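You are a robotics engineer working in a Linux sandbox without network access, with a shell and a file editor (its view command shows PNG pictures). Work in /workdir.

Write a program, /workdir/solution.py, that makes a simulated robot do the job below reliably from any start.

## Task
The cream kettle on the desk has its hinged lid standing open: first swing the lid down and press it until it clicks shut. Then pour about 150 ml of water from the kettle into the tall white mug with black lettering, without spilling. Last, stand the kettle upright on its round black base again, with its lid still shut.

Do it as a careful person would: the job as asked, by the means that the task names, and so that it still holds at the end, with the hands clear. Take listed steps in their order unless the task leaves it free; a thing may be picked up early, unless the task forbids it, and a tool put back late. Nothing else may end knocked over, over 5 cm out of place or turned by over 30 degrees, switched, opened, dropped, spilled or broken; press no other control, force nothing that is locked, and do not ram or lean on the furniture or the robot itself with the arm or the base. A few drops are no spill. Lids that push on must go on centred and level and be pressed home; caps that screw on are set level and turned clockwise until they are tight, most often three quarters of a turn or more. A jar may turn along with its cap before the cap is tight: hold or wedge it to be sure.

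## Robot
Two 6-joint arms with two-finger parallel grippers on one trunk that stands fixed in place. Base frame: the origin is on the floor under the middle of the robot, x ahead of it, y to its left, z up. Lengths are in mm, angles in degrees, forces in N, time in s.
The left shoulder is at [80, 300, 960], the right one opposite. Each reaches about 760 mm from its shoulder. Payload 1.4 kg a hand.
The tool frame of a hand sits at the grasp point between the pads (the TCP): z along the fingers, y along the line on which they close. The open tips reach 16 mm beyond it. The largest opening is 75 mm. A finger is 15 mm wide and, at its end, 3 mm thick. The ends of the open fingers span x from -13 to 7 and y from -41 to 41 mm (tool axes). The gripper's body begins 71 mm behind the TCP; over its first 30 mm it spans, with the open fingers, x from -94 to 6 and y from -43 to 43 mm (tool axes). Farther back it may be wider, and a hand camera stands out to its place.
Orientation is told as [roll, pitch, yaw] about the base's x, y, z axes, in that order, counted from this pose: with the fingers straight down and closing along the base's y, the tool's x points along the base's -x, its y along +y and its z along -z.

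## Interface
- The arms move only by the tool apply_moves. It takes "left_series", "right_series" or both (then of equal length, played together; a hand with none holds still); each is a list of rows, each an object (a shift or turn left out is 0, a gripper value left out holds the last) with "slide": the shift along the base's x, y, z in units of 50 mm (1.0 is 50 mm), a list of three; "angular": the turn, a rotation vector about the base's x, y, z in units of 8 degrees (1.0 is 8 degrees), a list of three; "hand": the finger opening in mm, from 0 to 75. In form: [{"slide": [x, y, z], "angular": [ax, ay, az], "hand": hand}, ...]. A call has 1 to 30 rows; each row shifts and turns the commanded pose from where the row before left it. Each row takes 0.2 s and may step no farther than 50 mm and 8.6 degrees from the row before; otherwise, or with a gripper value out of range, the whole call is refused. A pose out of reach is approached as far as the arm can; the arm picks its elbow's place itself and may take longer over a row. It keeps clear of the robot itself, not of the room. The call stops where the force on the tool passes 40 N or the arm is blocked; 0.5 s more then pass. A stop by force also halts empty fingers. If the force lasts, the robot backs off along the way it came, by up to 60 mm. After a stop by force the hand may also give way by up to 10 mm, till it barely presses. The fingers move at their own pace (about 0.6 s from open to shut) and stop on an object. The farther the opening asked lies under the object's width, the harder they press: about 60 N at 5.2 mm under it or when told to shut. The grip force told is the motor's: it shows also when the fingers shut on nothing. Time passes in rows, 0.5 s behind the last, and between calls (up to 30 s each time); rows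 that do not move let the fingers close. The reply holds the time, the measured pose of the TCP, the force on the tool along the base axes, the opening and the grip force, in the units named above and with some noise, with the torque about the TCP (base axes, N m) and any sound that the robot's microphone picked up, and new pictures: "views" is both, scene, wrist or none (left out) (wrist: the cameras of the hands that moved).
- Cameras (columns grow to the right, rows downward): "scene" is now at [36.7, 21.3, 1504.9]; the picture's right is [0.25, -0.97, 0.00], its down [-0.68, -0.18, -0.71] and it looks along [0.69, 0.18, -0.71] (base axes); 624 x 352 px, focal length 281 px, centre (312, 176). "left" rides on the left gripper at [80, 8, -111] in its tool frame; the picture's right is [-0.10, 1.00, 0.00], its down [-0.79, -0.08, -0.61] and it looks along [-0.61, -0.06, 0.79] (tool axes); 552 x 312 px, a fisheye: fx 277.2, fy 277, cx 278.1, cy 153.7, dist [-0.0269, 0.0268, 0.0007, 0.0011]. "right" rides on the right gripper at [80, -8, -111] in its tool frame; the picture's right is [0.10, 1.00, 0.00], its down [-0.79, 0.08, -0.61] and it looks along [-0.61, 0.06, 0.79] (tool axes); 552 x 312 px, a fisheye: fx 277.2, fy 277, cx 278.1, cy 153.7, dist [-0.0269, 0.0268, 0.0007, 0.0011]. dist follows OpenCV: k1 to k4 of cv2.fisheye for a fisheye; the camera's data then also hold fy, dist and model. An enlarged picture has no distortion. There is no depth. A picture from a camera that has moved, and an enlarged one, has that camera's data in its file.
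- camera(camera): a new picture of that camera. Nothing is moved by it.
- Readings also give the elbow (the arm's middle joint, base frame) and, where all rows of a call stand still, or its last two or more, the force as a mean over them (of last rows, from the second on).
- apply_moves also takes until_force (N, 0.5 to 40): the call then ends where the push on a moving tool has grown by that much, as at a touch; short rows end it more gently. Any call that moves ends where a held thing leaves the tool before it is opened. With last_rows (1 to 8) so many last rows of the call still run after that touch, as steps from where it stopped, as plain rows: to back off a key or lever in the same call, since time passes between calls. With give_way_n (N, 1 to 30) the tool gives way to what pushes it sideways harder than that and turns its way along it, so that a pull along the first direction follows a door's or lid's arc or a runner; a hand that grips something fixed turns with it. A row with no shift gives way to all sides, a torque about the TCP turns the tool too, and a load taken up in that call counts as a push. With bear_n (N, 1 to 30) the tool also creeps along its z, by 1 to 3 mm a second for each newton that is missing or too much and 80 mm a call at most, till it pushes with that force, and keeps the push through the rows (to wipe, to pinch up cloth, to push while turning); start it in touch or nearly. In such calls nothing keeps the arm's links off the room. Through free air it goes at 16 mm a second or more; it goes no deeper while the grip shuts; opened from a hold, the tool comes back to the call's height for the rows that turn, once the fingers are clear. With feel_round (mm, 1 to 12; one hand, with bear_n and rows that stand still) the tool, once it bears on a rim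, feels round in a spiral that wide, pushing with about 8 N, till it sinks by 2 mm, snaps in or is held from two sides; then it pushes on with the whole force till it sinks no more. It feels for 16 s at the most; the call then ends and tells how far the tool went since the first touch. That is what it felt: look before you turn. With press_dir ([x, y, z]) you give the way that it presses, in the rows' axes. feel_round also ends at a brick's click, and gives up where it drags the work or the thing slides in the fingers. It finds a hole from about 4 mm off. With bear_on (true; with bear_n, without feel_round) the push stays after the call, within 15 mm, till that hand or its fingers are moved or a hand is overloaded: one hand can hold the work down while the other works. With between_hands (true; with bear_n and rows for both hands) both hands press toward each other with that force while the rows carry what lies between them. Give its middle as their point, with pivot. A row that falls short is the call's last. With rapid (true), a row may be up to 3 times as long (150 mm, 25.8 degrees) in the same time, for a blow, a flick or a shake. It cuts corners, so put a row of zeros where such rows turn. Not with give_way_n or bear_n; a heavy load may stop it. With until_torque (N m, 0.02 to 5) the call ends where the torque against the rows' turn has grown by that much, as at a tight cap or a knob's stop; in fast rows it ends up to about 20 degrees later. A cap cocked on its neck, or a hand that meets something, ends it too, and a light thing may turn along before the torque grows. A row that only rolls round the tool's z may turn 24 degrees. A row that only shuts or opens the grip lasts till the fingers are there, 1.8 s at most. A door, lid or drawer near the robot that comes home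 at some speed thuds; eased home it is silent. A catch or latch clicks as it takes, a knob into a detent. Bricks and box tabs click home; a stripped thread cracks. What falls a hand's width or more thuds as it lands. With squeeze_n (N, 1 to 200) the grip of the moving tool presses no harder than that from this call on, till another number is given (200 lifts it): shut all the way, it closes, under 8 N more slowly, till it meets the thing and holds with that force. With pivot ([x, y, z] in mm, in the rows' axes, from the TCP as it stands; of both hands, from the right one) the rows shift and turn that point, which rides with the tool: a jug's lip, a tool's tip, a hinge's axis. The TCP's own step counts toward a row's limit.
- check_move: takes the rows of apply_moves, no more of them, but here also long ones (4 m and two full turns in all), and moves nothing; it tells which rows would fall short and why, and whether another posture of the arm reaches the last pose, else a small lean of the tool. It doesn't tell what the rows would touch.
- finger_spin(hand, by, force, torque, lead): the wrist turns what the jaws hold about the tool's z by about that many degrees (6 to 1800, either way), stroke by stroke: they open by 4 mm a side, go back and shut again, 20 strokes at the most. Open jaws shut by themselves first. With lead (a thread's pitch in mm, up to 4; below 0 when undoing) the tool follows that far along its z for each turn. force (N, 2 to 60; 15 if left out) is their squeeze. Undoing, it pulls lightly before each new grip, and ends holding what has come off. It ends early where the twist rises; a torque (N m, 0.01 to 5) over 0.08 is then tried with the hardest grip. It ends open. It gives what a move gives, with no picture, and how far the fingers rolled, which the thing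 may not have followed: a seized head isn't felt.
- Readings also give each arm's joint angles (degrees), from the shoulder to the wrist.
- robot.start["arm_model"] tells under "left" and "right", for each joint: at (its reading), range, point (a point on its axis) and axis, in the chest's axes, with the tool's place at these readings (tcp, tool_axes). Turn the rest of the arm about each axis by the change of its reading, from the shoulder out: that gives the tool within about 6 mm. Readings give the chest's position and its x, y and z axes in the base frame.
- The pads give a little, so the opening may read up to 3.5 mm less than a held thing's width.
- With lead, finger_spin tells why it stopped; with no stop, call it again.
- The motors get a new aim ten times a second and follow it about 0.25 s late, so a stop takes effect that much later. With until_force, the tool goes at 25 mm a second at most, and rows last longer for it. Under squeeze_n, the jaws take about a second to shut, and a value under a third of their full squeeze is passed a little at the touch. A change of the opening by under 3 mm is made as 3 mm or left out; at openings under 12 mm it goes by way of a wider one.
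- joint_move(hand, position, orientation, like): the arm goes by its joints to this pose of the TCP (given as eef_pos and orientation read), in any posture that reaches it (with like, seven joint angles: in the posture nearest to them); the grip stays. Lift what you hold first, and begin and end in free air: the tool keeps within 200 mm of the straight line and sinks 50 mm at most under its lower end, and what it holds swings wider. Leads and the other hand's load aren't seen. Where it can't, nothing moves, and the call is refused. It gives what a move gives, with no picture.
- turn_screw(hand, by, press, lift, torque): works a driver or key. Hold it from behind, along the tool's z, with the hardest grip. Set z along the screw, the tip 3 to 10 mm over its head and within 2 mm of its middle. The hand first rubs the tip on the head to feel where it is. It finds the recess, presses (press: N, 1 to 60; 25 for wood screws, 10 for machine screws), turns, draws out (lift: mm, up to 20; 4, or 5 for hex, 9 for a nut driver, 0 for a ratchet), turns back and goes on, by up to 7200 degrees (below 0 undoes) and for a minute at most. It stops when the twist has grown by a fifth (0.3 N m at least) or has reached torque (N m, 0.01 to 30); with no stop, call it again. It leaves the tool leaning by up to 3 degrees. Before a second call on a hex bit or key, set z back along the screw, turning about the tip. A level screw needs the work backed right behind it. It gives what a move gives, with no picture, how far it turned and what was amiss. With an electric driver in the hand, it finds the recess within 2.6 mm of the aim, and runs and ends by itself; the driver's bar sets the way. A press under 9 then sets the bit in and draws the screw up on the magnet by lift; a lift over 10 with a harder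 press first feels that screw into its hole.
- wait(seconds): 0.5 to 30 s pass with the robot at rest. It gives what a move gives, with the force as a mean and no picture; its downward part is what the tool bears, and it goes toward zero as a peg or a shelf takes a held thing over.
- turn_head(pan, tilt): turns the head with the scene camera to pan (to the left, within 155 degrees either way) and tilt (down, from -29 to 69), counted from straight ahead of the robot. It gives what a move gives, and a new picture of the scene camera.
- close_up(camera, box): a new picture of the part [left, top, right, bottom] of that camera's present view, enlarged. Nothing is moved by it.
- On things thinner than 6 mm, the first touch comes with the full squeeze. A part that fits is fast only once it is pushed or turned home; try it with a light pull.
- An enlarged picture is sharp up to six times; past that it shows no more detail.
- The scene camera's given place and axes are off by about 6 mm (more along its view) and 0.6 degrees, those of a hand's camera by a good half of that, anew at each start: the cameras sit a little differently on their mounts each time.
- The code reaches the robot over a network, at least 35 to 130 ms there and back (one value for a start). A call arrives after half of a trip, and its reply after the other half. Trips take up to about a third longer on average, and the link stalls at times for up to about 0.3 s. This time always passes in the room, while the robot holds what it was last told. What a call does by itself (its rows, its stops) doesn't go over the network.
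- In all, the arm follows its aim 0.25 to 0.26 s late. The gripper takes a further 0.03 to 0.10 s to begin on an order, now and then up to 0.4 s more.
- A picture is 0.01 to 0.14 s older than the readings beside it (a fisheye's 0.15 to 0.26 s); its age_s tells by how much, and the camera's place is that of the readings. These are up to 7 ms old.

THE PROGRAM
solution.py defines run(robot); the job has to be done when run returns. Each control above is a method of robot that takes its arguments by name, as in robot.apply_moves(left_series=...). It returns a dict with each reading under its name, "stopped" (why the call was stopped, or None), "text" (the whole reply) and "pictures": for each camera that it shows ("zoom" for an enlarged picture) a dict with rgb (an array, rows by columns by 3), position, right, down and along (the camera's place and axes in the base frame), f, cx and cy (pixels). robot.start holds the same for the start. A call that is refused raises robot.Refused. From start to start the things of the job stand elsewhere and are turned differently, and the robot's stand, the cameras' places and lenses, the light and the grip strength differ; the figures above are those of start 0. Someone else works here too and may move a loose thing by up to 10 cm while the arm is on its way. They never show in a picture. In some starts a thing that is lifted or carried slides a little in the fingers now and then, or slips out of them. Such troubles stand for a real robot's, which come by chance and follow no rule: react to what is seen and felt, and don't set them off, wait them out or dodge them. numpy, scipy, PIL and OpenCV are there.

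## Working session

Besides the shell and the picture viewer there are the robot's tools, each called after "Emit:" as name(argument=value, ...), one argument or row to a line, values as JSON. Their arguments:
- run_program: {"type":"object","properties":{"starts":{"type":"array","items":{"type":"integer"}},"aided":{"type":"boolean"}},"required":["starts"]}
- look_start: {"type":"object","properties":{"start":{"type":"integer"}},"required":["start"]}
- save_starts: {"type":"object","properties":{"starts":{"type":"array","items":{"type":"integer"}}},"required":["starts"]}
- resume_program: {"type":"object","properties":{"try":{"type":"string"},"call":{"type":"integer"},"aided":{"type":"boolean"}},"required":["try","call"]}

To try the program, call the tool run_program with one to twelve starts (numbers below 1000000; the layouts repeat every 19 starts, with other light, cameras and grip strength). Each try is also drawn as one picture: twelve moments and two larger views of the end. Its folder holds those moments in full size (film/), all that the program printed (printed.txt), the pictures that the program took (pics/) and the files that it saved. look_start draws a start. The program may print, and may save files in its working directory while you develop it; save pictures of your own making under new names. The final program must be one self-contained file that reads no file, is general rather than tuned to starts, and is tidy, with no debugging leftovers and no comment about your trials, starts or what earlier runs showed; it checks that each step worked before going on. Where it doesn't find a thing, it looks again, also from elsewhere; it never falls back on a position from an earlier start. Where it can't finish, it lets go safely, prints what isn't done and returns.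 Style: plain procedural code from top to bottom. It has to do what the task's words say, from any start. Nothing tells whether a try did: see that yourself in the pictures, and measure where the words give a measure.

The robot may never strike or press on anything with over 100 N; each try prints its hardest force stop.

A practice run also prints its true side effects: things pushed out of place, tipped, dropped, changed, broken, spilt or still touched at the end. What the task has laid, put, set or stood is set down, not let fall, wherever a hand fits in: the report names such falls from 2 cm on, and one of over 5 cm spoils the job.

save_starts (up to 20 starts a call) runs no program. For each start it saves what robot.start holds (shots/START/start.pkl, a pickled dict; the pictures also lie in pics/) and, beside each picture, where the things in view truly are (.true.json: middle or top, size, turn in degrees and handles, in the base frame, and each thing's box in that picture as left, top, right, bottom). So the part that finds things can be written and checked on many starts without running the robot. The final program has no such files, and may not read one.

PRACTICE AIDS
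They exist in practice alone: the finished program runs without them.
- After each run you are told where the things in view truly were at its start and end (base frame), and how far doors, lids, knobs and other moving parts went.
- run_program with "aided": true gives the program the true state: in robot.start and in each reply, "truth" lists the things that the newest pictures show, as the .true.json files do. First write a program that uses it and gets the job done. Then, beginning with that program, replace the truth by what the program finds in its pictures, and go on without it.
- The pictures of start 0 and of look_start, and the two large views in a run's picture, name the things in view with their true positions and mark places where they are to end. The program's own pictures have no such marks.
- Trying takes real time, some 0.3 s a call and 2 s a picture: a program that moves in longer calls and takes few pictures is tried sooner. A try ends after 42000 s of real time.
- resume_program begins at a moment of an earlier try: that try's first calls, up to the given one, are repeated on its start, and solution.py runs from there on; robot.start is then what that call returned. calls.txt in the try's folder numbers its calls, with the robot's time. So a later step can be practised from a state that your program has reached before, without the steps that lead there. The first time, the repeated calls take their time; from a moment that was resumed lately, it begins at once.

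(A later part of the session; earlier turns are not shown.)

```bash
cd /workdir && ls && cat build.sh && wc -l src/*.py && cat src/p1.py
```

```text
build.sh
exp1.py
exp10.py
exp11.py
exp12.py
exp13.py
exp14.py
exp15.py
exp16.py
exp17.py
exp18.py
exp2.py
exp3.py
exp4.py
exp5.py
exp6.py
exp7.py
exp8.py
exp9.py
pics
runs
shots
solution.py
src
src_025
src_031
start0
tip.py
tools
v
#!/bin/bash
cd /workdir; cat src/p1.py src/p2.py src/p3.py > solution.py; [ "$1" = final ] || cat src/dev.py >> solution.py; [ -n "$2" ] && cat $2 >> solution.py; python3 -c "import ast;ast.parse(open('solution.py').read())"
   38 src/dev.py
  244 src/p1.py
  169 src/p2.py
  377 src/p3.py
  183 src/vis.py
 1011 total
"""Shut the kettle's lid, pour 150 ml into the tall white mug and stand the kettle on its base again."""
import cv2
import numpy as np
from numpy.linalg import inv, norm
from scipy.ndimage import gaussian_filter1d
from scipy.spatial.transform import Rotation

X, Y, Z = np.eye(3)
DESK = 750.0
SEAT = 16.0
LIP = np.array([72.0, 0.0, 196.0])
HINGE = np.array([-61.0, 0.0, 199.0])
LID_OPEN = 82.0
DARK, PALE, EITHER = range(3)
ALL = False
D = dict(rb=78.9, zb=19.1, rt=60.2, rl=56.6, zl=199.0, tl=1.2, flat=42.9, hr=10.2, lx=-0.6,
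         h0=175.8, h1=118.9, h2=181.4, h3=127.1, h4=49.6, h5=30.9, hs=20.2,
         mr=38.3, mw=2.1, mz=123.0, mo=40.3, mb=38.5, mf=5.5, fr=33.8, fz=7.7, br=88.5, bz=21.1, bt=1.0, bo=89.5, bf=1.0)


# ---------------------------------------------------------------- poses

def unit(v):
    return v / norm(v, axis=-1, keepdims=True)


def pose_of(place=(0, 0, 0), turn=(0, 0, 0)):
    """4 x 4 pose from a place and a rotation vector in degrees."""
    pose = np.eye(4)
    pose[:3, :3] = cv2.Rodrigues(np.radians(turn))[0]
    pose[:3, 3] = place
    return pose


def moved(pose, points):
    return points @ pose[:3, :3].T + pose[:3, 3]


def turn_between(start, end):
    return Rotation.from_matrix(end[:3, :3] @ start[:3, :3].T).as_rotvec(degrees=True)


def turned_about(pivot, turn):
    return pose_of(pivot, turn) @ pose_of(-pivot)


def heading(vector):
    return np.degrees(np.arctan2(vector[1], vector[0]))


def apart(pose, other):
    return norm(pose[:3, 3] - other[:3, 3])


def tilt_of(pose):
    return heading([pose[2, 2], norm(pose[:2, 2])])


def standing(pose, height):
    """The same pose, set upright at the given height."""
    return pose_of([*pose[:2, 3], height], Z * heading(pose[:3, 0]))


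def pointing(place, yaw, dip):
    """Tool pose with the fingers along a heading and dipped below the level, the camera under them."""
    return pose_of(place, Z * yaw) @ pose_of(turn=Y * (90 + dip))


# ---------------------------------------------------------------- shapes

def ring(radius, height, count, start=0, end=360):
    a = np.radians(start + (end - start) * (np.arange(count) + 0.5) / count)
    return np.c_[radius * np.cos(a), radius * np.sin(a), np.full(count, height)]


def chain(start, end, radii):
    """Balls along a line, as rows of x, y, z, radius."""
    return np.c_[np.linspace(start, end, len(radii)), radii]


def kettle_shape(lid_angle):
    """Outlines are tubes: middle line, radius, which sides to draw, and shade. The spout points along x."""
    d = D
    wall = lambda z: d["rb"] + (d["rt"] - d["rb"]) * (z - d["zb"]) / (190 - d["zb"])
    corners = np.array([[-30, 0, d["h0"]], [-d["h1"], 0, d["h2"]], [-d["h3"], 0, d["h4"]], [-40, 0, d["h5"]]])
    bends = np.vstack([np.linspace(a, b, n, endpoint=False) for a, b, n in zip(corners, corners[1:], (18, 27, 18))])
    handle = gaussian_filter1d(bends, d["hs"] / 5, axis=0, truncate=6)[8:-9]
    swing = turned_about(HINGE, -Y * lid_angle) @ pose_of(X * d["lx"])
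    cut = np.degrees(np.arccos(d["flat"] / d["rl"]))
    lid = ring(d["rl"], d["zl"], 70, cut, 360 - cut)
    heights = np.linspace(d["zb"], 190, 36)
    tubes = [(ring(d["rb"], d["zb"], 90), 0, [1], PALE),
             (np.outer(heights, Z), wall(heights), [-1, 1], EITHER),
             (handle, d["hr"], [-1, 1], DARK),
             (moved(swing, lid), d["tl"], [1], DARK),
             (moved(swing, np.linspace(lid[-1], lid[0], 16)), d["tl"], [1], DARK)]
    return dict(tubes=tubes, middle=Z * 110, size=150, balls=np.c_[handle, np.full(len(handle), d["hr"] - 0.7)],
                solid=lambda r, z: (z > 0) & (z < 196) & (r < wall(z) - 1))


def mug_shape():
    d = D
    tubes = [(ring(d["mr"], d["mz"], 70), d["mw"], [-1, 1], PALE),
             (np.outer(np.linspace(10, 119, 24), Z), np.linspace(d["mb"], d["mo"], 24), [-1, 1], PALE),
             (ring(d["mb"] - d["mf"], d["mf"], 60), d["mf"], [1], PALE)]
    return dict(tubes=tubes, middle=Z * 70, size=80, balls=np.zeros((0, 4)),
                solid=lambda r, z: (z > 0) & (z < 122) & (r < 37.5) & ((r > 33) | (z < 8)))


def base_shape():
    d = D
    tubes = [(ring(d["br"], d["bz"], 100), d["bt"], [1], DARK), (ring(d["bo"] - d["bf"], d["bf"], 100), d["bf"], [1], DARK)]
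    return dict(tubes=tubes, middle=Z * 12, size=100, balls=np.zeros((0, 4)), against_itself=True,
                solid=lambda r, z: (z > 0) & (z < 20) & (r < 87))


def kettle_balls(kettle):
    """Balls that roughly fill the kettle, to tell what it hides."""
    balls = np.vstack([np.c_[ring(58 - z / 10, z, 16), np.full(16, 24)] for z in range(20, 200, 21)]
                      + [chain(Z * 60, Z * 160, [65, 62, 58]), chain([-120, 0, 45], [-120, 0, 178], [16] * 9),
                         [[62, 0, 188, 17], [12, 0, 218, 17]]])
    return np.c_[moved(kettle, balls[:, :3]), balls[:, 3]]


# ---------------------------------------------------------------- finding a shape in a picture

def project(pic, points):
    d = points - pic["position"]
    x, y, z = d @ pic["right"], d @ pic["down"], d @ pic["along"]
    if pic.get("model") == "fisheye":
        r = np.hypot(x, y) + 1e-9
        t = np.arctan2(r, z)
        scale = t * np.polyval([*pic["dist"][::-1], 1], t * t) / r
    else:
        scale = 1 / np.maximum(z, 1)
    return np.stack([pic["cx"] + pic["f"] * x * scale, pic["cy"] + pic.get("fy", pic["f"]) * y * scale], -1)


def hidden(points, eye, balls):
    """Which points the balls hide from the eye."""
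    balls = balls[norm(balls[:, :3] - eye, axis=1) > balls[:, 3]]
    to, reach = balls[:, :3] - eye, norm(points - eye, axis=-1, keepdims=True)
    along = (points - eye) / reach @ to.T
    nearest = np.clip(along, 0, reach)
    return ((to ** 2).sum(1) - 2 * along * nearest + nearest ** 2 < balls[:, 3] ** 2).any(-1)


def outline(pic, shape, pose):
    """The shape's visible edge points, their pixels, their outward normals in the picture and their shades."""
    eye = moved(inv(pose), pic["position"])
    parts = []
    for middle, radius, sides, shade in shape["tubes"]:
        radius = np.broadcast_to(radius, len(middle))[:, None]
        step = np.gradient(middle, axis=0)
        tangent, taper = unit(step), -np.gradient(radius, axis=0) / norm(step, axis=1, keepdims=True)
        along = ((eye - middle) * tangent).sum(1, keepdims=True)
        across = eye - middle - along * tangent
        lean = np.clip((radius - taper * along) / norm(across, axis=1, keepdims=True), -1, 1)
        for side in sides:
            normal = lean * unit(across) + side * np.sqrt(1 - lean ** 2) * unit(np.cross(tangent, across))
            parts.append((middle + radius * normal, normal + taper * tangent, np.full(len(middle), shade)))
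    points, outward, shades = map(np.concatenate, zip(*parts))
    sight = unit(eye - points)
    ray = points[:, None] + sight[:, None] * np.arange(-60 if shape.get("against_itself") else 3, 180, 4.0)[:, None]
    seen = ~shape["solid"](np.hypot(ray[..., 0], ray[..., 1]), ray[..., 2]).any(1) & ~hidden(points, eye, shape["balls"])
    ahead, outside = moved(pose, points + 0.2 * np.cross(outward, sight)), moved(pose, points + 0.2 * outward)
    points = moved(pose, points)
    pixels = project(pic, points)
    normals = unit(project(pic, ahead) - pixels) @ [[0, 1], [-1, 0]]
    normals *= np.sign(((project(pic, outside) - pixels) * normals).sum(1, keepdims=True))
    seen &= ~hidden(points, pic["position"], pic["blockers"])
    if ALL:
        return points, pixels, normals, shades, seen
    return points[seen], pixels[seen], normals[seen], shades[seen]


def slopes(pic, blur):
    """For each shade, the gradient that points out of a thing of that shade on the orange desk."""
    rgb = cv2.GaussianBlur(pic["rgb"].astype(np.float32), (0, 0), blur)
    floor = 0.1 * np.percentile(rgb[::4, ::4], 90) + 2
    red, blue = (np.dstack(np.gradient(np.log(rgb[..., channel] + floor))[::-1]) for channel in (0, 2))
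    return 2.5 * blur * np.array([red, -blue, blue])


def strength(gradient, pixels, normals, shades):
    """How much each pixel looks like an edge with that normal and shade, from 0 to 1."""
    u, v = np.moveaxis(np.rint(pixels).astype(int), -1, 0)
    inside = (u >= 0) & (u < gradient.shape[2]) & (v >= 0) & (v < gradient.shape[1])
    g = gradient[shades, v * inside, u * inside]
    across = g[..., 0] * normals[..., 0] + g[..., 1] * normals[..., 1]
    aside = g[..., 0] * normals[..., 1] - g[..., 1] * normals[..., 0]
    rise = np.maximum(np.where(shades == EITHER, abs(across), across) - abs(aside), 0) * inside
    return rise / (rise + 0.15)


def refine(pic, gradient, shape, start, spread, windows):
    """Pull a pose onto the picture's edges, held to its start by spread (mm along and degrees about x, y, z).

    Gives the share of the outline that lies on edges, and the pose."""
    pose, change, stiffness = start, np.zeros(6), 1 / np.array(spread, float) ** 2
    pivot = moved(start, shape["middle"])
    for window in windows:
        edge = outline(pic, shape, pose)
        inside = ((edge[1] > 2) & (edge[1] < np.array(pic["rgb"].shape[1::-1]) - 3)).all(1)
        if inside.sum() < 30:
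            return 0.0, start
        points, pixels, normals, shades = (part[inside] for part in edge)
        offsets = np.arange(-window, window + 0.1, 0.5)
        response = strength(gradient, pixels[:, None] + normals[:, None] * offsets[:, None], normals[:, None], shades[:, None])
        response = response ** 3 * np.exp(-0.5 * (offsets / window) ** 2)
        peak = response * (abs(offsets - offsets[response.argmax(1), None]) <= 1.5)
        miss, trust = peak @ offsets / (peak.sum(1) + 1e-9), response.max(1) ** (1 / 3)
        motions = [X, Y, Z] + [np.radians(np.cross(axis, points - pivot - change[:3])) for axis in (X, Y, Z)]
        jacobian = np.array([((project(pic, points + 0.1 * m) - pixels) * normals).sum(1) / 0.1 for m in motions])
        step = np.zeros(6)
        for _ in range(5):
            weighted = jacobian * 0.2 * (trust / (1 + ((miss - step @ jacobian) / (0.4 * window)) ** 2)) ** 2
            step = np.linalg.solve(weighted @ jacobian.T + np.diag(stiffness), weighted @ miss - stiffness * change)
        change += step
        pose = pose_of(change[:3]) @ turned_about(pivot, change[3:]) @ start
    return (trust * (abs(miss - step @ jacobian) < 1.5)).sum() / (len(trust) + 20), pose


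def find(pic, shape, guesses, reach, spread, level=False):
    """Search within reach (mm) of each guess, on the level or across the line of sight; gives the share matched and the pose."""
    blur = 1.5 if norm(moved(guesses[0], shape["middle"]) - pic["position"]) > 1.6 * pic["f"] else 3.0
    coarse, fine, hits = slopes(pic, blur), slopes(pic, 1.0), []
    for guess in guesses:
        sight = moved(guess, shape["middle"]) - pic["position"]
        side = unit(np.cross(Z, sight))
        steps = np.arange(0, reach + 1, 1.3 * blur * norm(sight) / pic["f"])
        steps = np.r_[-steps[:0:-1], steps]
        shifts = (steps[:, None, None] * side + steps[:, None] * np.cross(side, Z if level else unit(sight))).reshape(-1, 3)
        points, _, normals, shades = (part[::2] for part in outline(pic, shape, guess))
        scores = strength(coarse, project(pic, points + shifts[:, None]), normals, shades).sum(1) / (len(points) + 10)
        for _ in range(2):
            best = shifts[scores.argmax()]
            hits.append((scores.max(), pose_of(best) @ guess))
            scores[norm(shifts - best, axis=1) < 12] = 0
    fits = []
    for _, pose in sorted(hits, key=lambda hit: -hit[0])[:4]:
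        pose = refine(pic, coarse, shape, pose, spread, blur * np.array([5, 4, 3, 2]))[1]
        fits.append(refine(pic, fine, shape, pose, spread, [5, 3, 2, 2]))
    return max(fits, key=lambda fit: fit[0])
```

```bash
cd /workdir && cat src/p2.py
```

```text
# ---------------------------------------------------------------- arms

STIFFNESS = np.array([80, 80, 80, 10, 10, 10.0])       # N m a radian
FRICTION = np.array([0.1, 0.35, 0.6, 0.7, 0.2, 0.2])   # degrees by which a joint trails its aim
TURNING = [0, 1, 3, 4, 5, 6]                           # the third of the seven joints is fixed


class Stuck(Exception):
    """A step of the job did not work."""


def camera_part(robot, name):
    """A part that carries a camera. Shift and twist are what has been seen to lie between its readings and its true pose."""
    return dict(robot=robot, name=name, read=np.eye(4), shift=np.zeros(3), twist=np.eye(3))


def arm_part(robot, name):
    model = {key: np.array(value, float) for key, value in robot.start["arm_model"][name].items()}
    chest = np.array(robot.start["chest position"])
    tool = pose_of(model["tcp"] + chest, Rotation.from_matrix(model["tool_axes"].T).as_rotvec(degrees=True))
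    arm = dict(camera_part(robot, name), tool=tool, at=model["at"][TURNING], limits=model["range"][TURNING].T,
               points=model["point"][TURNING] + chest, axes=unit(model["axis"][TURNING]),
               bias=np.zeros(6), grip=None, load=0.0, higher=0.0, clicked=False)
    note(arm, robot.start)
    return arm


def forward(arm, joints):
    """Tool pose, and a point and the direction of each joint's axis."""
    pose, points, axes = np.eye(4), [], []
    for point, axis, angle in zip(arm["points"], arm["axes"], joints - arm["at"]):
        points.append(moved(pose, point))
        axes.append(pose[:3, :3] @ axis)
        pose = pose @ turned_about(point, axis * angle)
    return pose @ arm["tool"], np.array(points), np.array(axes)


def joints_for(arm, pose, joints):
    """The joint angles near the given ones that come closest to a tool pose."""
    for _ in range(40):
        tool, points, axes = forward(arm, joints)
        error = np.r_[pose[:3, 3] - tool[:3, 3], 150 * np.radians(turn_between(tool, pose))]
        if norm(error) < 0.05:
            break
        jacobian = np.c_[np.cross(axes, tool[:3, 3] - points), 150 * axes]
        step = np.degrees(np.linalg.solve(jacobian @ jacobian.T + 40 * np.eye(6), jacobian @ error))
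        joints = np.clip(joints + step * 20 / max(20, abs(step).max()), *arm["limits"])
    return joints


def true_pose(part):
    pose = part["read"].copy()
    pose[:3, :3], pose[:3, 3] = part["twist"] @ pose[:3, :3], pose[:3, 3] + part["shift"]
    return pose


def as_read(part, pose):
    pose = pose.copy()
    pose[:3, :3], pose[:3, 3] = part["twist"].T @ pose[:3, :3], pose[:3, 3] - part["shift"]
    return pose


def correct(part, change):
    """Take in that the part truly stands moved by change from where it was believed to be."""
    pose = change @ true_pose(part)
    part["twist"], part["shift"] = pose[:3, :3] @ part["read"][:3, :3].T, pose[:3, 3] - part["read"][:3, 3]


def note(arm, reply):
    name = arm["name"]
    turn = Rotation.from_euler("xyz", reply[name + "_orientation"], degrees=True).as_rotvec(degrees=True)
    arm["read"] = pose_of(reply[name + "_eef_pos"], turn) @ pose_of(turn=Y * 180)
    arm["joints"] = joints_for(arm, arm["read"], np.array(reply[name + "_joint angles"])[TURNING])
    arm["opening"] = reply[name + "_opening"]
    arm["clicked"] |= "click" in reply["text"]
    if reply["stopped"]:
        raise Stuck(f"the {name} arm was stopped: {reply['stopped']}")


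def send(arm, joints):
    joints = np.clip(joints, *arm["limits"])
    tool = forward(arm, joints)[0]
    orientation = Rotation.from_matrix((tool @ pose_of(turn=Y * 180))[:3, :3]).as_euler("xyz", degrees=True)
    note(arm, arm["robot"].joint_move(hand=arm["name"], position=tool[:3, 3].tolist(), orientation=orientation.tolist(),
                                      like=np.insert(joints, 2, 0).tolist()))


def move(arm, pose, lift=0.0, at=Z * 0, free=True):
    """Bring the tool to a true pose, with lift newtons upward at a point of the tool frame.

    The joints are springs, so their aim leads by the torque that they need. In free air the miss is learned from."""
    wanted = joints_for(arm, as_read(arm, pose), arm["joints"])
    tool, points, axes = forward(arm, wanted)
    sag = np.degrees(np.cross(axes, moved(tool, at) - points)[:, 2] / 1000 / STIFFNESS)
    send(arm, wanted + lift * sag + arm["bias"] + FRICTION * np.clip((wanted - arm["joints"]) / 0.3, -1, 1))
    if free:
        miss = 0.7 * (wanted - arm["joints"])
        if lift:
            heavier = sag @ miss / (sag @ sag)
            arm["load"] += heavier
            miss -= heavier * sag
        arm["bias"] = np.clip(arm["bias"] + miss, -3, 3)


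def way(start, end, stride):
    """Poses along the straight way to end, at most stride mm and a third as many degrees apart."""
    shift, turn = end[:3, 3] - start[:3, 3], turn_between(start, end)
    count = int(max(norm(shift), 3 * norm(turn)) / stride) + 1
    return [pose_of(shift * i / count) @ turned_about(start[:3, 3], turn * i / count) @ start for i in range(1, count + 1)]


def reach(arm, pose, stride=400):
    """Take the empty hand to a pose."""
    for step in way(true_pose(arm), pose, stride):
        move(arm, step)
    for _ in range(2):
        if apart(true_pose(arm), pose) > 3:
            move(arm, pose)


def fingers(arm, opening):
    note(arm, arm["robot"].apply_moves(**{arm["name"] + "_series": [{"hand": opening}] * 4}))


def pause(arm, seconds):
    note(arm, arm["robot"].wait(seconds=seconds))


def arm_balls(arm):
    """Balls that roughly fill an arm, to tell what it hides."""
    half = arm["opening"] / 2
    hand = np.vstack([chain([0, side * (half + 1), 12], [-8, side * (half + 16), -50], np.linspace(4, 23, 8)) for side in (-1, 1)]
                     + [chain([x, -25, -90], [x, 25, -90], [30] * 3) for x in (-70, -40, -15)]
                     + [chain([80, 0, -120], [-45, 0, -150], [35, 35, 40, 50])])
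    points = forward(arm, arm["joints"])[1]
    links = [chain(a, b, [55] * 6) for a, b in zip(points[1:], points[2:])]
    return np.vstack([np.c_[moved(true_pose(arm), hand[:, :3]), hand[:, 3]], *links])


# ---------------------------------------------------------------- looking

def placed(part, pic, arms):
    """The picture with its camera where it truly is, and with what the arms hide in it."""
    change = true_pose(part) @ inv(part["read"])
    return dict(pic, **{axis: change[:3, :3] @ pic[axis] for axis in ("right", "down", "along")},
                position=moved(change, np.array(pic["position"])), blockers=np.vstack([arm_balls(arm) for arm in arms]))


def behind(pic, kettle):
    """The picture with what the kettle hides in it, too."""
    return dict(pic, blockers=np.vstack([pic["blockers"], kettle_balls(kettle)]))


def picture(part, arms):
    part["view"] = part["robot"].camera(camera=part["name"])["pictures"][part["name"]]
    return placed(part, part["view"], arms)


def close_up(part, arms, shape, pose):
    """An enlarged picture of where the shape is believed to be. The camera must not have moved since its last picture."""
    view = placed(part, part["view"], arms)
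    middle = moved(pose, shape["middle"])
    half = view["f"] * shape["size"] / norm(middle - view["position"])
    size = np.array(view["rgb"].shape[1::-1])
    centre = np.clip(project(view, middle), 0, size)
    box = np.r_[np.maximum(centre - half, 0), np.minimum(centre + half, size)]
    return placed(part, part["robot"].close_up(camera=part["name"], box=box.tolist())["pictures"]["zoom"], arms)
```

```bash
cd /workdir && cat src/p3.py
```

```text
ON_DESK = [30, 30, 7, 0.7, 0.7, 8]     # how far a thing may lie from its guess (mm, degrees): seen from the head,
FLAT = [30, 30, 1, 0.3, 0.3, 1]        # the same once the head is set true,
FROM_HAND = [15, 15, 15, 4, 4, 4]      # seen from a hand or held in one,
AGAIN = [8, 8, 8, 1.5, 1.5, 1.5]       # and when it has been seen just before
MATCHED = 0.4                          # the least share of an outline that must be seen
ANYWHERE = [(x, y) for x in (450, 700) for y in (-250, 0, 250)]

RAISED = np.array([22, -12, 85, 58, 60, -90.0])      # joint angles of the right arm: out of the head's view,
WATCHING = np.array([-4, 16, 66, 44, 41, -113.0])    # and with its camera looking down and to the left
RIGHT_EYE = np.array([80.0, -8.0, -111.0])
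VIEWPOINT = np.array([30.0, -215.0, 530.0])          # of that camera, counted from the mug


def search_desk(head, arms, shapes, places, height, yaws, spread, what):
    """Find a thing within 150 mm of one of the places, in any of its shapes. Gives that shape's index and the pose."""
    for pan, tilt in ((0, 48), (15, 42), (-15, 54)):
        head["robot"].turn_head(pan=pan, tilt=tilt)
        pic = picture(head, arms)
        guesses = [pose_of([*place, height], Z * yaw) for place in places for yaw in yaws]
        pose = max((find(pic, shape, guesses, 150, spread, level=True) for shape in shapes), key=lambda fit: fit[0])[1]
        pic = close_up(head, arms, shapes[0], pose)
        guesses = [standing(pose, height) @ pose_of(turn=Z * yaw / 8) for yaw in yaws]
        fits = [find(pic, shape, guesses, 20, spread, level=True) for shape in shapes]
        best = int(np.argmax([fit[0] for fit in fits]))
        if fits[best][0] > MATCHED:
            return best, fits[best][1]
    raise Stuck(f"the {what} was not found")


def find_kettle(head, arms):
    """Gives whether the kettle's lid stands open, and its pose."""
    shapes = [kettle_shape(0), kettle_shape(LID_OPEN)]
    return search_desk(head, arms, shapes, ANYWHERE, DESK + SEAT, range(-180, 180, 45), ON_DESK, "kettle")


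def sight_kettle(left, kettle, shape, view, reach_mm, spread):
    """Look from a pose in the kettle's frame. The hand is set true by the standing kettle; gives where that is, as the arm measures."""
    for aside in (0, 25, -25):
        reach(left, kettle @ view @ pose_of([0, aside, -abs(aside)]))
        pause(left, 0.7)
        matched, seen = find(picture(left, [left]), shape, [kettle], reach_mm, spread, level=True)
        if matched > MATCHED:
            correct(left, kettle @ inv(seen))
            back = pose_of(left["shift"] * [-1, -1, 0])
            correct(left, back)
            return back @ kettle
    raise Stuck("the left hand's camera did not find the kettle")


def raise_right(right):
    """Take the right hand up and away from the shelf beside it, and shut its fingers, which then hide least."""
    move(right, pose_of([-40, 60, 120]) @ true_pose(right), free=False)
    send(right, np.where([0, 1, 1, 1, 0, 0], RAISED, right["joints"]))
    send(right, RAISED)
    fingers(right, 0)


def aim_camera(right, mug):
    """Hold the right hand's camera where it looks down into the mug from the side."""
    tool = forward(right, WATCHING)[0]
    tool[:3, 3] += mug[:3, 3] + VIEWPOINT + Z * right["higher"] - moved(tool, RIGHT_EYE)
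    send(right, joints_for(right, tool, WATCHING))


def sight_mug(right, left, mug):
    """Find the mug from the right hand, which is set true by it standing upright on the desk. None if it is not seen."""
    shape, arms = mug_shape(), [right, left]
    seen = find(behind(picture(right, arms), held(left)), shape, [mug], 140, FROM_HAND, level=True)[1]
    matched, seen = find(behind(close_up(right, arms, shape, seen), held(left)), shape, [seen], 8, FROM_HAND)
    if matched < MATCHED:
        return None
    level = turned_about(true_pose(right)[:3, 3], np.degrees(np.cross(seen[:3, 2], Z)))
    place = moved(level, seen[:3, 3])
    correct(right, pose_of(Z * (DESK - place[2])) @ level)
    return pose_of([*place[:2], DESK], Z * heading(mug[:3, 0]))


def watch_mug(right, left, mug):
    """Follow the mug with the right hand's camera till it is seen from the viewpoint. Gives where it stands."""
    for aside in (0, 0, -50, 50, 0):
        aim_camera(right, pose_of(X * aside) @ mug)
        pause(right, 1.5)
        seen = sight_mug(right, left, mug)
        if seen is not None:
            if apart(seen, mug) < 45:
                return seen
            mug = seen
    raise Stuck("the right hand's camera did not find the mug")


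def sight_held(look, left, reach_mm, spread):
    """Where the kettle in the left hand is, in a picture that look takes."""
    for reach_mm, spread in ((reach_mm, spread), (80, FROM_HAND)):
        matched, seen = find(look(), kettle_shape(0), [held(left)], reach_mm, spread)
        if matched > MATCHED:
            return seen
    raise Stuck("the kettle was not seen in the hand")


def carry_and_sight(look, left, kettle, reach_mm, spread):
    carry(left, kettle)
    pause(left, 0.6)
    correct(left, sight_held(look, left, reach_mm, spread) @ inv(held(left)))


# ---------------------------------------------------------------- the lid

FINGERTIP = np.array([5.0, 0.0, 16.0])


def shut_lid(left, kettle, is_open):
    """Sweep the lid over from behind with the shut fingers, then press harder and harder beside its knob till it clicks."""
    yaw = heading(kettle[:3, 3] - left["points"][0]) - heading(kettle[:3, 0]) + 4
    tip_at = lambda place, dip: pointing(place, yaw, dip) @ pose_of(-FINGERTIP)
    fingers(left, 0)
    view = tip_at(moved(pose_of(Z * 230, Z * yaw), -X * 150), 55)
    kettle = sight_kettle(left, kettle, kettle_shape(LID_OPEN * is_open), view, 120, FROM_HAND)
    left["clicked"] = False
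    if is_open:
        reach(left, kettle @ tip_at([-125, 45, 265], 30))
        reach(left, kettle @ tip_at([10, 27, 265], 30), stride=30)
    for dip in (55, 50, 45, 40, 35, 30):
        if joints_for(left, as_read(left, kettle @ tip_at([20, 27, 225], dip)), left["joints"])[2] > 35:
            break
    reach(left, kettle @ tip_at([20, 27, 235], dip))
    reach(left, kettle @ tip_at([20, 27, 212], dip))
    for force in range(3, 55, 3):
        if left["clicked"]:
            break
        move(left, kettle @ tip_at([20, 27, 203], dip), lift=-force, at=FINGERTIP, free=False)
    move(left, kettle @ tip_at([20, 27, 212], dip), free=False)
    reach(left, kettle @ tip_at([10, 35, 255], 30))
    reach(left, kettle @ tip_at([-90, 130, 260], 30))
    if not left["clicked"]:
        raise Stuck("the lid did not click")
    return kettle


# ---------------------------------------------------------------- holding the kettle

HOVER = 95.0
HOLDING = np.array([0, 30, 120, -50, 100, 0.0])    # joint angles of the left arm


def grip_at(dip):
    """The hand's pose on the handle, in the kettle's frame: it comes from the left, and its camera stays clear of the desk."""
    return pointing([-126, -26, 116 - dip], -90, dip)


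def bear(left, kettle, share=1.0, free=True):
    """Move the held kettle to a pose, the arm bearing that share of its weight."""
    if left["opening"] < 10:
        raise Stuck("the kettle slipped out of the fingers")
    tipped = norm(kettle[:2, 2])
    move(left, kettle @ left["grip"], share * left["load"], moved(inv(left["grip"]), np.array([10 * tipped, 0, 80 + 15 * tipped])), free)


def held(left):
    return true_pose(left) @ inv(left["grip"])


def carry(left, kettle, stride=60):
    for step in way(held(left) @ pose_of(LIP), kettle @ pose_of(LIP), stride):
        bear(left, step @ pose_of(-LIP))


def take_kettle(left, kettle):
    """Grip the handle, as level as the wrist allows for the longest reach, and lift the kettle."""
    shape = kettle_shape(0)
    fingers(left, 44)
    kettle = sight_kettle(left, kettle, shape, pointing([-130, 150, 150], -90, 35), 120, FROM_HAND)
    kettle = sight_kettle(left, kettle, shape, pose_of([0, 75, 10]) @ grip_at(12), 25, AGAIN)
    for dip in range(1, 14):
        if joints_for(left, as_read(left, kettle @ grip_at(dip)), HOLDING)[3] > -70:
            break
    reach(left, kettle @ grip_at(dip), stride=30)
    fingers(left, 0)
    if not 15 < left["opening"] < 28:
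        raise Stuck("the fingers did not close on the handle")
    left["grip"], left["load"] = inv(kettle) @ true_pose(left), 11.0
    bear(left, kettle, 0.5, free=False)
    lift_off(left, standing(kettle, kettle[2, 3]))


def lift_off(left, seat):
    """Raise the kettle from where it stands, learning its weight on the first centimetres."""
    for _ in range(10):
        bear(left, pose_of(Z * 25) @ seat)
        if held(left)[2, 3] > seat[2, 3] + 17:
            break
    for height in (50, HOVER):
        bear(left, pose_of(Z * height) @ seat)


def set_down(left, seat):
    for height in (20, 8):
        bear(left, pose_of(Z * height) @ seat)
    for share in (0.85, 0.5, 0.0):
        bear(left, seat, share, free=False)


def let_go(left):
    """Open the fingers and draw the hand back and up."""
    left["grip"] = None
    start = true_pose(left)
    move(left, start, free=False)
    fingers(left, 44)
    reach(left, start @ pose_of(-Z * 80), stride=30)
    reach(left, pose_of(Z * 60) @ start @ pose_of(-Z * 200))


# ---------------------------------------------------------------- pouring

WANTED = 150.0
MUG_RADIUS, MUG_FLOOR, MUG_RIM = 35.0, 7.0, 125.0
ML_PER_MM = 4.07
POURING = np.array([25, 30, 90, -30, 30, 60.0])       # joint angles of the left arm


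def tint_of_wall(pic, mug, kettle):
    """Blue against red on the mug's far inner wall, by height (rows, half a millimetre each) and angle; masked where hidden."""
    far = heading(mug[:3, 3] - pic["position"])
    points = mug[:3, 3] + ring(MUG_RADIUS, 0, 40, far - 45, far + 45) + np.arange(0, 100, 0.5)[:, None, None] * Z
    pixels = project(pic, points).astype(np.float32)
    rgb = cv2.remap(cv2.GaussianBlur(pic["rgb"].astype(np.float32), (0, 0), 1.0), pixels, None, cv2.INTER_LINEAR) + 3
    covered = hidden(points[::10], pic["position"], kettle_balls(kettle)).repeat(10, axis=0)
    return np.ma.masked_array(np.log(rgb[..., 2] / rgb[..., 0]), covered)


def water(tint):
    """Millilitres in the mug, or 0 if no water's edge shows: water is bluer than the dry wall above it."""
    profile = np.ma.median(tint, axis=1)
    step = (sum(profile[i:i - 20] - profile[i + 11:len(tint) + i - 9] for i in range(10)) / 10).filled(0)
    step *= (tint.count(axis=1)[20:] > 8) & (np.arange(len(step)) > 22)
    return (step.argmax() / 2 + 5 - MUG_FLOOR) * ML_PER_MM if step.max() > 0.04 else 0.0


def over_mug(mug, tilt):
    """The kettle's pose at a tilt: its lip comes down to the mug as its body swings up out of the way."""
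    back, high = (np.interp(tilt, [43, 52, 60], steps) for steps in ([35, 20, 12], [110, 62, 33]))
    return mug @ pose_of([-back, 0, MUG_RIM + high], Y * tilt) @ pose_of(-LIP)


def beside_mug(mug):
    return pose_of(mug[:3, 3] + Y * 235, Z * 28) @ over_mug(np.eye(4), 40)


def facing(left, mug):
    """The mug's pose, turned to the way of pouring: with the kettle as far to the left as the arm is at ease with."""
    for yaw in range(-8, 30, 2):
        mug = pose_of(mug[:3, 3], Z * yaw)
        first, last = (joints_for(left, over_mug(mug, tilt) @ left["grip"], POURING) for tilt in (43, 86))
        if first[4] > 15 and last[2] > 22:
            break
    return mug


def keep_lip(right, left):
    """Learn from the right hand's camera where the lip truly is; that tells its distance less well than its direction."""
    lip = moved(held(left), LIP)
    miss = moved(sight_held(lambda: picture(right, [right, left]), left, 12, AGAIN), LIP) - lip
    sight = unit(lip - moved(true_pose(right), RIGHT_EYE))
    correct(left, pose_of(miss - 0.8 * (miss @ sight) * sight))


def fill(left, right, mug):
    """Tip the kettle degree by degree with its lip kept over the mug, till the mug holds enough. Gives how much that is."""
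    look = lambda: water(tint_of_wall(close_up(right, [right, left], mug_shape(), mug), mug, held(left)))
    tilt, amount = 57.0, look()
    for _ in range(3):
        gain = 0.0
        while amount + 0.4 * gain < WANTED - 3 and tilt < 98:
            tilt += 2.0 if amount == 0 else 1.0 if gain < 10 else 0.0
            bear(left, over_mug(mug, tilt))
            keep_lip(right, left)
            now = look()
            gain = min(now - amount, 30) if now else 15.0 * (amount > 0)
            amount = now or amount + gain
        bear(left, pose_of(Z * 8) @ over_mug(mug, tilt - 9))
        pause(left, 3)
        amount = look() or amount
        if amount > WANTED - 12:
            break
        tilt -= 2
        bear(left, over_mug(mug, tilt - 3))
    return amount


def pour(left, right, things):
    carry(left, beside_mug(things["mug"]))
    mug = things["mug"] = facing(left, watch_mug(right, left, things["mug"]))
    look = lambda: picture(right, [right, left])
    try:
        carry_and_sight(look, left, over_mug(mug, 43), 50, FROM_HAND)
        seen = sight_mug(right, left, mug)
        if seen is None or apart(seen, mug) > 15:
            raise Stuck("the mug is no longer where it was")
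        mug = seen
        for tilt in (50, 57):
            carry_and_sight(look, left, over_mug(mug, tilt), 20, FROM_HAND)
        carry(left, over_mug(mug, 57))
        return fill(left, right, mug)
    finally:
        for tilt in (60, 52, 43):
            if tilt < tilt_of(held(left)):
                carry(left, over_mug(mug, tilt))
        carry(left, beside_mug(mug))


# ---------------------------------------------------------------- putting it back

def put_back(left, head, arms, things):
    """Hold the kettle aside while the head finds its base, lower it onto that, and let go once it is seen to stand there."""
    carry(left, pose_of([0, 180, HOVER]) @ things["seat"])
    base = search_desk(head, arms, [base_shape()], [things["seat"][:2, 3]], DESK, [0], FLAT, "base")[1]
    seat = things["seat"] = pose_of([*base[:2, 3], DESK + SEAT], Z * heading(things["seat"][:3, 0]))
    look = lambda: close_up(head, arms, kettle_shape(0), held(left))
    for height, reach_mm, spread in ((HOVER, 50, FROM_HAND), (50, 20, FROM_HAND), (25, 12, AGAIN)):
        carry_and_sight(look, left, pose_of(Z * height) @ seat, reach_mm, spread)
    set_down(left, seat)
    pause(left, 0.6)
    seen = sight_held(look, left, 15, FROM_HAND)
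    if tilt_of(seen) > 4 or apart(seen, seat) > 12:
        lift_off(left, standing(held(left), DESK + SEAT))
        raise Stuck("the kettle did not come to stand on its base")
    let_go(left)


def check_kettle(head, arms):
    """The kettle must stand upright with its lid shut and the rim of its base showing round its foot."""
    is_open, kettle = find_kettle(head, arms)
    pic = behind(close_up(head, arms, kettle_shape(0), kettle), kettle)
    matched = find(pic, base_shape(), [kettle @ pose_of(-Z * SEAT)], 8, [5, 5, 1, 0.3, 0.3, 1], level=True)[0]
    if is_open or tilt_of(kettle) > 2.5 or matched < 0.25:
        raise Stuck("the kettle does not stand shut and upright on its base")


def run(robot):
    head, left, right = camera_part(robot, "scene"), arm_part(robot, "left"), arm_part(robot, "right")
    arms, things = [left, right], {}
    todo = dict(lid="shutting the lid", pour="pouring 150 ml into the mug", base="standing the kettle on its base")
    for attempt in range(6):
        try:
            if attempt and (left["grip"] is None or left["opening"] < 10):
                let_go(left)
            if left["grip"] is None:
                raise_right(right)
                is_open, kettle = find_kettle(head, arms)
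                if "seat" not in things:
                    things["seat"] = standing(kettle @ pose_of(Z * 100), DESK + SEAT)
                    correct(head, things["seat"] @ inv(kettle))
                    kettle = things["seat"]
                things["mug"] = standing(search_desk(head, arms, [mug_shape()], ANYWHERE, DESK, [0], FLAT, "mug")[1], DESK)
                aim_camera(right, things["mug"])
                if is_open or "lid" in todo:
                    kettle = shut_lid(left, kettle, is_open)
                    todo.pop("lid", None)
                take_kettle(left, kettle)
                true_there = dict(shift=left["shift"], twist=left["twist"])
            if "pour" in todo and attempt < 4:
                amount = pour(left, right, things)
                print(f"The mug holds about {amount:.0f} ml.")
                del todo["pour"]
            left.update(true_there)
            put_back(left, head, arms, things)
            check_kettle(head, arms)
            del todo["base"]
            break
        except Stuck as trouble:
            print(f"Trouble: {trouble}.")
        except robot.Refused as refusal:
            print(f"A move was refused: {refusal}.")
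            right["higher"] += 35
    if todo:
        print("Not done:", ", ".join(todo.values()))
```

```bash
cd /workdir && cat src/dev.py && cat tip.py && ls runs | tail -20 && cd tools && ls && cat an.py pourrep.py back.py
```

```text
# ================================================================ development harness
import pickle, time, traceback
np.set_printoptions(precision=1, suppress=True, linewidth=170)
LOG, EV, NOW = [], [], {"truth": {}}
class Proxy:
    def __init__(s, robot): s.r = robot; s.start = robot.start; s.Refused = robot.Refused
    def __getattr__(s, name):
        def call(**kw):
            try: r = getattr(s.r, name)(**kw)
            except s.Refused as e: EV.append(dict(f="refused", n0=len(LOG), n=len(LOG), kw=kw, text=str(e), truth={}, t=0)); raise
            for t in r.get("truth", []): NOW["truth"][t["name"]] = t
            NOW["time"] = r.get("time_s", NOW.get("time"))
            for p in r["pictures"].values(): p["n"] = len(LOG) + 1
            LOG.append({"call": name, "kw": kw, **{k: (v if k != "pictures" else {c: {a: b for a, b in p.items() if a != "rgb"} for c, p in v.items()}) for k, v in r.items()}})
            return r
        return call
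def _spy(name, keep):
    f = globals()[name]
    def g(*a, **k):
        t = time.process_time(); n = len(LOG)
        out = f(*a, **k)
        EV.append(dict(f=name, n0=n, n=len(LOG), t=NOW.get("time"), cpu=time.process_time() - t, truth=dict(NOW["truth"]), **keep(out, *a, **k)))
        return out
    globals()[name] = g
_spy("find", lambda out, pic, shape, guesses, reach, spread, level=False: dict(out=out, pic={k: v for k, v in pic.items() if k != "rgb"}, kind={150: "kettle", 80: "mug", 100: "base"}.get(shape["size"]), guesses=guesses, reach=reach, spread=spread, level=level, lid=shape.get("lid")))
_spy("move", lambda out, arm, pose, lift=0.0, at=None, free=True: dict(arm=arm["name"], want=pose, got=true_pose(arm), read=arm["read"], lift=lift, load=arm["load"], bias=arm["bias"].copy(), joints=arm["joints"], grip=arm["grip"], opening=arm["opening"], clicked=arm["clicked"], free=free))
_spy("water", lambda out, tint, *a: dict(out=out, tint=tint.astype(np.float16)))
for _n in ("shut_lid", "take_kettle", "pour", "put_back", "find_kettle", "sight_mug", "watch_mug", "check_kettle", "search_desk"):
    _spy(_n, lambda out, *a, **k: dict(out=out))
_shape = kettle_shape
def kettle_shape(angle): return dict(_shape(angle), lid=angle)
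_run = run
def run(robot):
    try: _run(Proxy(robot))
    except Exception: print(traceback.format_exc()[-500:])
    pickle.dump(LOG, open("log.pkl", "wb")); pickle.dump(EV, open("ev.pkl", "wb"))
def run(robot):
    init(robot); r=head(robot,0,48); M=mugxy(r)
    R=aim(np.degrees(np.arctan2(M[1]-300,M[0]-60)),35); d=R[:,2]*[1,1,0]; d/=np.linalg.norm(d)
    p,_=CMD['left']
    quiet(robot,'left',p+UP*60,hand=0)
    quiet(robot,'left',M-d*110+UP*960,R)
    quiet(robot,'left',M-d*90+UP*868)
    quiet(robot,'left',M+d*50+UP*858,step=25)
    quiet(robot,'left',M+UP*980); robot.wait(seconds=8); r=head(robot,0,48); print(truth(r,'tall mug'))
023_start0
024_start0
025_start0
026_start0
027_start0
028_start1
028_start12
028_start18
028_start5
029_start1
030_start1
031_start20
031_start31
031_start35
031_start37
032_start2
032_start3
032_start4
032_start6
032_start7
an.py
back.py
blk.py
cal.py
data.py
dry.py
geo.py
kin.py
lib0.py
lib1.py
obs.py
pourrep.py
pr.sh
search.py
sheet.py
slip.py
stiff.py
t1.py
t10.py
t11.py
t12.py
t13.py
t14.py
t15.py
t16.py
t17.py
t2.py
t3.py
t4.py
t5.py
t6.py
t7.py
t8.py
t9.py
w.py
"""an.py RUN [what...]: compact report of a development run"""
import sys; from cal import *
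from numpy.linalg import inv,norm
def load(run):
    d=sorted(glob.glob(f'/workdir/runs/{run}*'))[0]; return d,pickle.load(open(d+'/log.pkl','rb')),pickle.load(open(d+'/ev.pkl','rb'))
def KT(e):
    try: return ktrue({'truth':list(e['truth'].values())})
    except Exception: return None
def MT(e):
    try: return mtrue({'truth':list(e['truth'].values())})
    except Exception: return None
def phases(EV):
    P=[(e['n0'],e['n'],e['f']) for e in EV if e['f'] in('shut_lid','take_kettle','pour','put_back','find_kettle')]
    return lambda n:([p[2][:4] for p in P if p[0]<n<=p[1]]+['-'])[0]
_PC={}
def picof(d,LOG,meta):
    if d not in _PC:
        fs=[f for f in sorted(glob.glob(d+'/pics/*.png')) if not f.split('/')[-1].startswith('000')]; ns=[i+1 for i,r in enumerate(LOG) for _ in r['pictures']]
        _PC[d]=dict(zip(ns[::-1],fs[::-1]))
    return dict(meta,rgb=cv2.imread(_PC[d][meta['n']])[...,::-1].copy())
if __name__=='__main__':
    d,LOG,EV=load(sys.argv[1]); what=sys.argv[2]; lo,hi=(map(int,sys.argv[3:5]) if len(sys.argv)>3 else (0,9999)); ph=phases(EV); ims=[]
    for e in EV:
        if not lo<=e['n']<=hi: continue
        K=KT(e); h=f"{e['n']} {ph(e['n'])} {e['t']}"
        if e['f']=='find' and ('f' in what or 'i' in what):
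            sc,p=e['out']; T=K if e['kind']=='kettle' else MT(e) if e['kind']=='mug' else V.pose_of([*e['truth']['kettle base']['centre'][:2],750]) if e['truth'] else None
            mid=V.Z*(110 if e['kind']=='kettle' else 0); g=e['guesses'][0]
            if 'f' in what: print(h,e['kind'],e['lid'],f"f={e['pic']['f']:.0f} sc={sc:.2f} cpu={e['cpu']:.2f} vs guess",V.moved(p,mid)-V.moved(g,mid),V.turn_between(g,p),*(('vs truth',V.moved(p,mid)-V.moved(T,mid),V.turn_between(T,p)) if T is not None else ()))
            if 'i' in what and e['reach']!=150 and not (e['kind']=='mug' and e['reach']>100):
                im=crop(picof(d,LOG,e['pic']),[(mk(e['lid'] if e['kind']=='kettle' else e['kind']),p)],250); cv2.putText(im,f"{e['n']} {sc:.2f}",(2,12),0,.45,(0,0,255)); ims.append(im)
        if e['f']=='move' and 'm' in what:
            o=[h,e['arm'][0],f"L{e['lift']:.1f} o{e['opening']:.0f}",'miss',e['got'][:3,3]-e['want'][:3,3],f"{norm(V.turn_between(e['got'],e['want'])):.1f}"]
            if e['grip'] is not None and K is not None:
                w=e['want']@inv(e['grip']); o+=['lip',V.moved(K,V.LIP)-V.moved(w,V.LIP),'foot',(K-w)[:3,3],V.turn_between(w,K),f"tilt {np.degrees(np.arccos(K[2,2])):.1f}"]
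            elif 'kettle lid' in e['truth']: o+=['lid',e['truth']['kettle lid']['now'],'F',LOG[e['n']-1]['left_wrist_force'],'click' if e['clicked'] else '']
            print(*o)
        if e['f']=='water' and 'w' in what:
            print(h,f"water {e['out']:.0f}",*((f"tilt {np.degrees(np.arccos(K[2,2])):.1f} lip-mug",V.moved(K,V.LIP)-MT(e)[:3,3]) if K is not None else ()))
    if ims: sheet(ims,6,'/workdir/v/o.png')
from an import *
for run in sys.argv[1:]:
    d,LOG,EV=load(run); W=[e for e in EV if e['f']=='water']
    if not W: print(run,'no pour'); continue
    Rm=[e['out'] for e in EV if e['f'] in('sight_upright','sight_mug') and e['n']<W[0]['n'] and e['out'] is not None][-1]; MM=MT(W[0])
    lip=np.array([Rm[:3,:3].T@(V.moved(KT(e),V.LIP)-MM[:3,3]) for e in EV if e['f'] in('move',) and W[0]['n']<e['n']<W[-1]['n'] and V.tilt_of(KT(e))>70])
    F=[e for e in EV if e['f']=='find' and e['kind']=='kettle' and W[0]['n']<e['n']<W[-1]['n']]
    err=np.array([V.moved(e['out'][1],V.LIP)-V.moved(KT(e),V.LIP)-(Rm-MM)[:3,3] for e in F]); ld=[e['load'] for e in EV if e['f']=='move' and e['grip'] is not None and e['n']<W[-1]['n']]
    print(run[4:],f'yaw {V.heading(Rm[:,0]):.0f} lip',lip.min(0).round(),lip.max(0).round(),'fit err',err.mean(0),err.std(0),f"sc {min(e['out'][0] for e in F):.2f} load {ld[9]:.1f}->{ld[-1]:.1f} press {-min(e['lift'] for e in EV if e['f']=='move'):.0f}")
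    print('    ',' '.join(f"{V.tilt_of(KT(e)):.0f}:{e['out']:.0f}" for e in W if e['out']>0 or e['n']>[x['n'] for x in W if x['out']>0][0]))
from an import *
for run in sys.argv[2:]:
    d,LOG,EV=load(run); n0=([e['n'] for e in EV if e['f']=='pour']+[0])[0]; o=[]; k=0
    S=[e for e in EV if e['f']=='find' and e['kind']=='kettle' and e['reach']==20][1]; ref=V.standing(S['out'][1]@V.pose_of(V.Z*100),766)[:3,3]-KT(S)[:3,3]
    for e in EV:
        if e['n']<=n0 or e['f']!='find' or e['reach']>=140 or (e['spread'][0]==30 and e['kind']=='kettle'): continue
        K=KT(e); B=V.pose_of([*e['truth']['kettle base']['centre'][:2],750]); sc,p=e['out']; T=K if e['kind']=='kettle' else B; k+=1
        if k>int(sys.argv[1]): break
        o.append(' '.join(map(str,[e['kind'][0],f'{sc:.2f}',((p-T)[:3,3]-ref).round().astype(int),*((f"{norm(V.turn_between(T,p)[:2]):.1f}",'true',((K-B)[:3,3]-[0,0,16]).round().astype(int),f't{V.tilt_of(K):.1f}') if e['kind']=='kettle' else ())])))
    print(run[4:],' | '.join(o))
```

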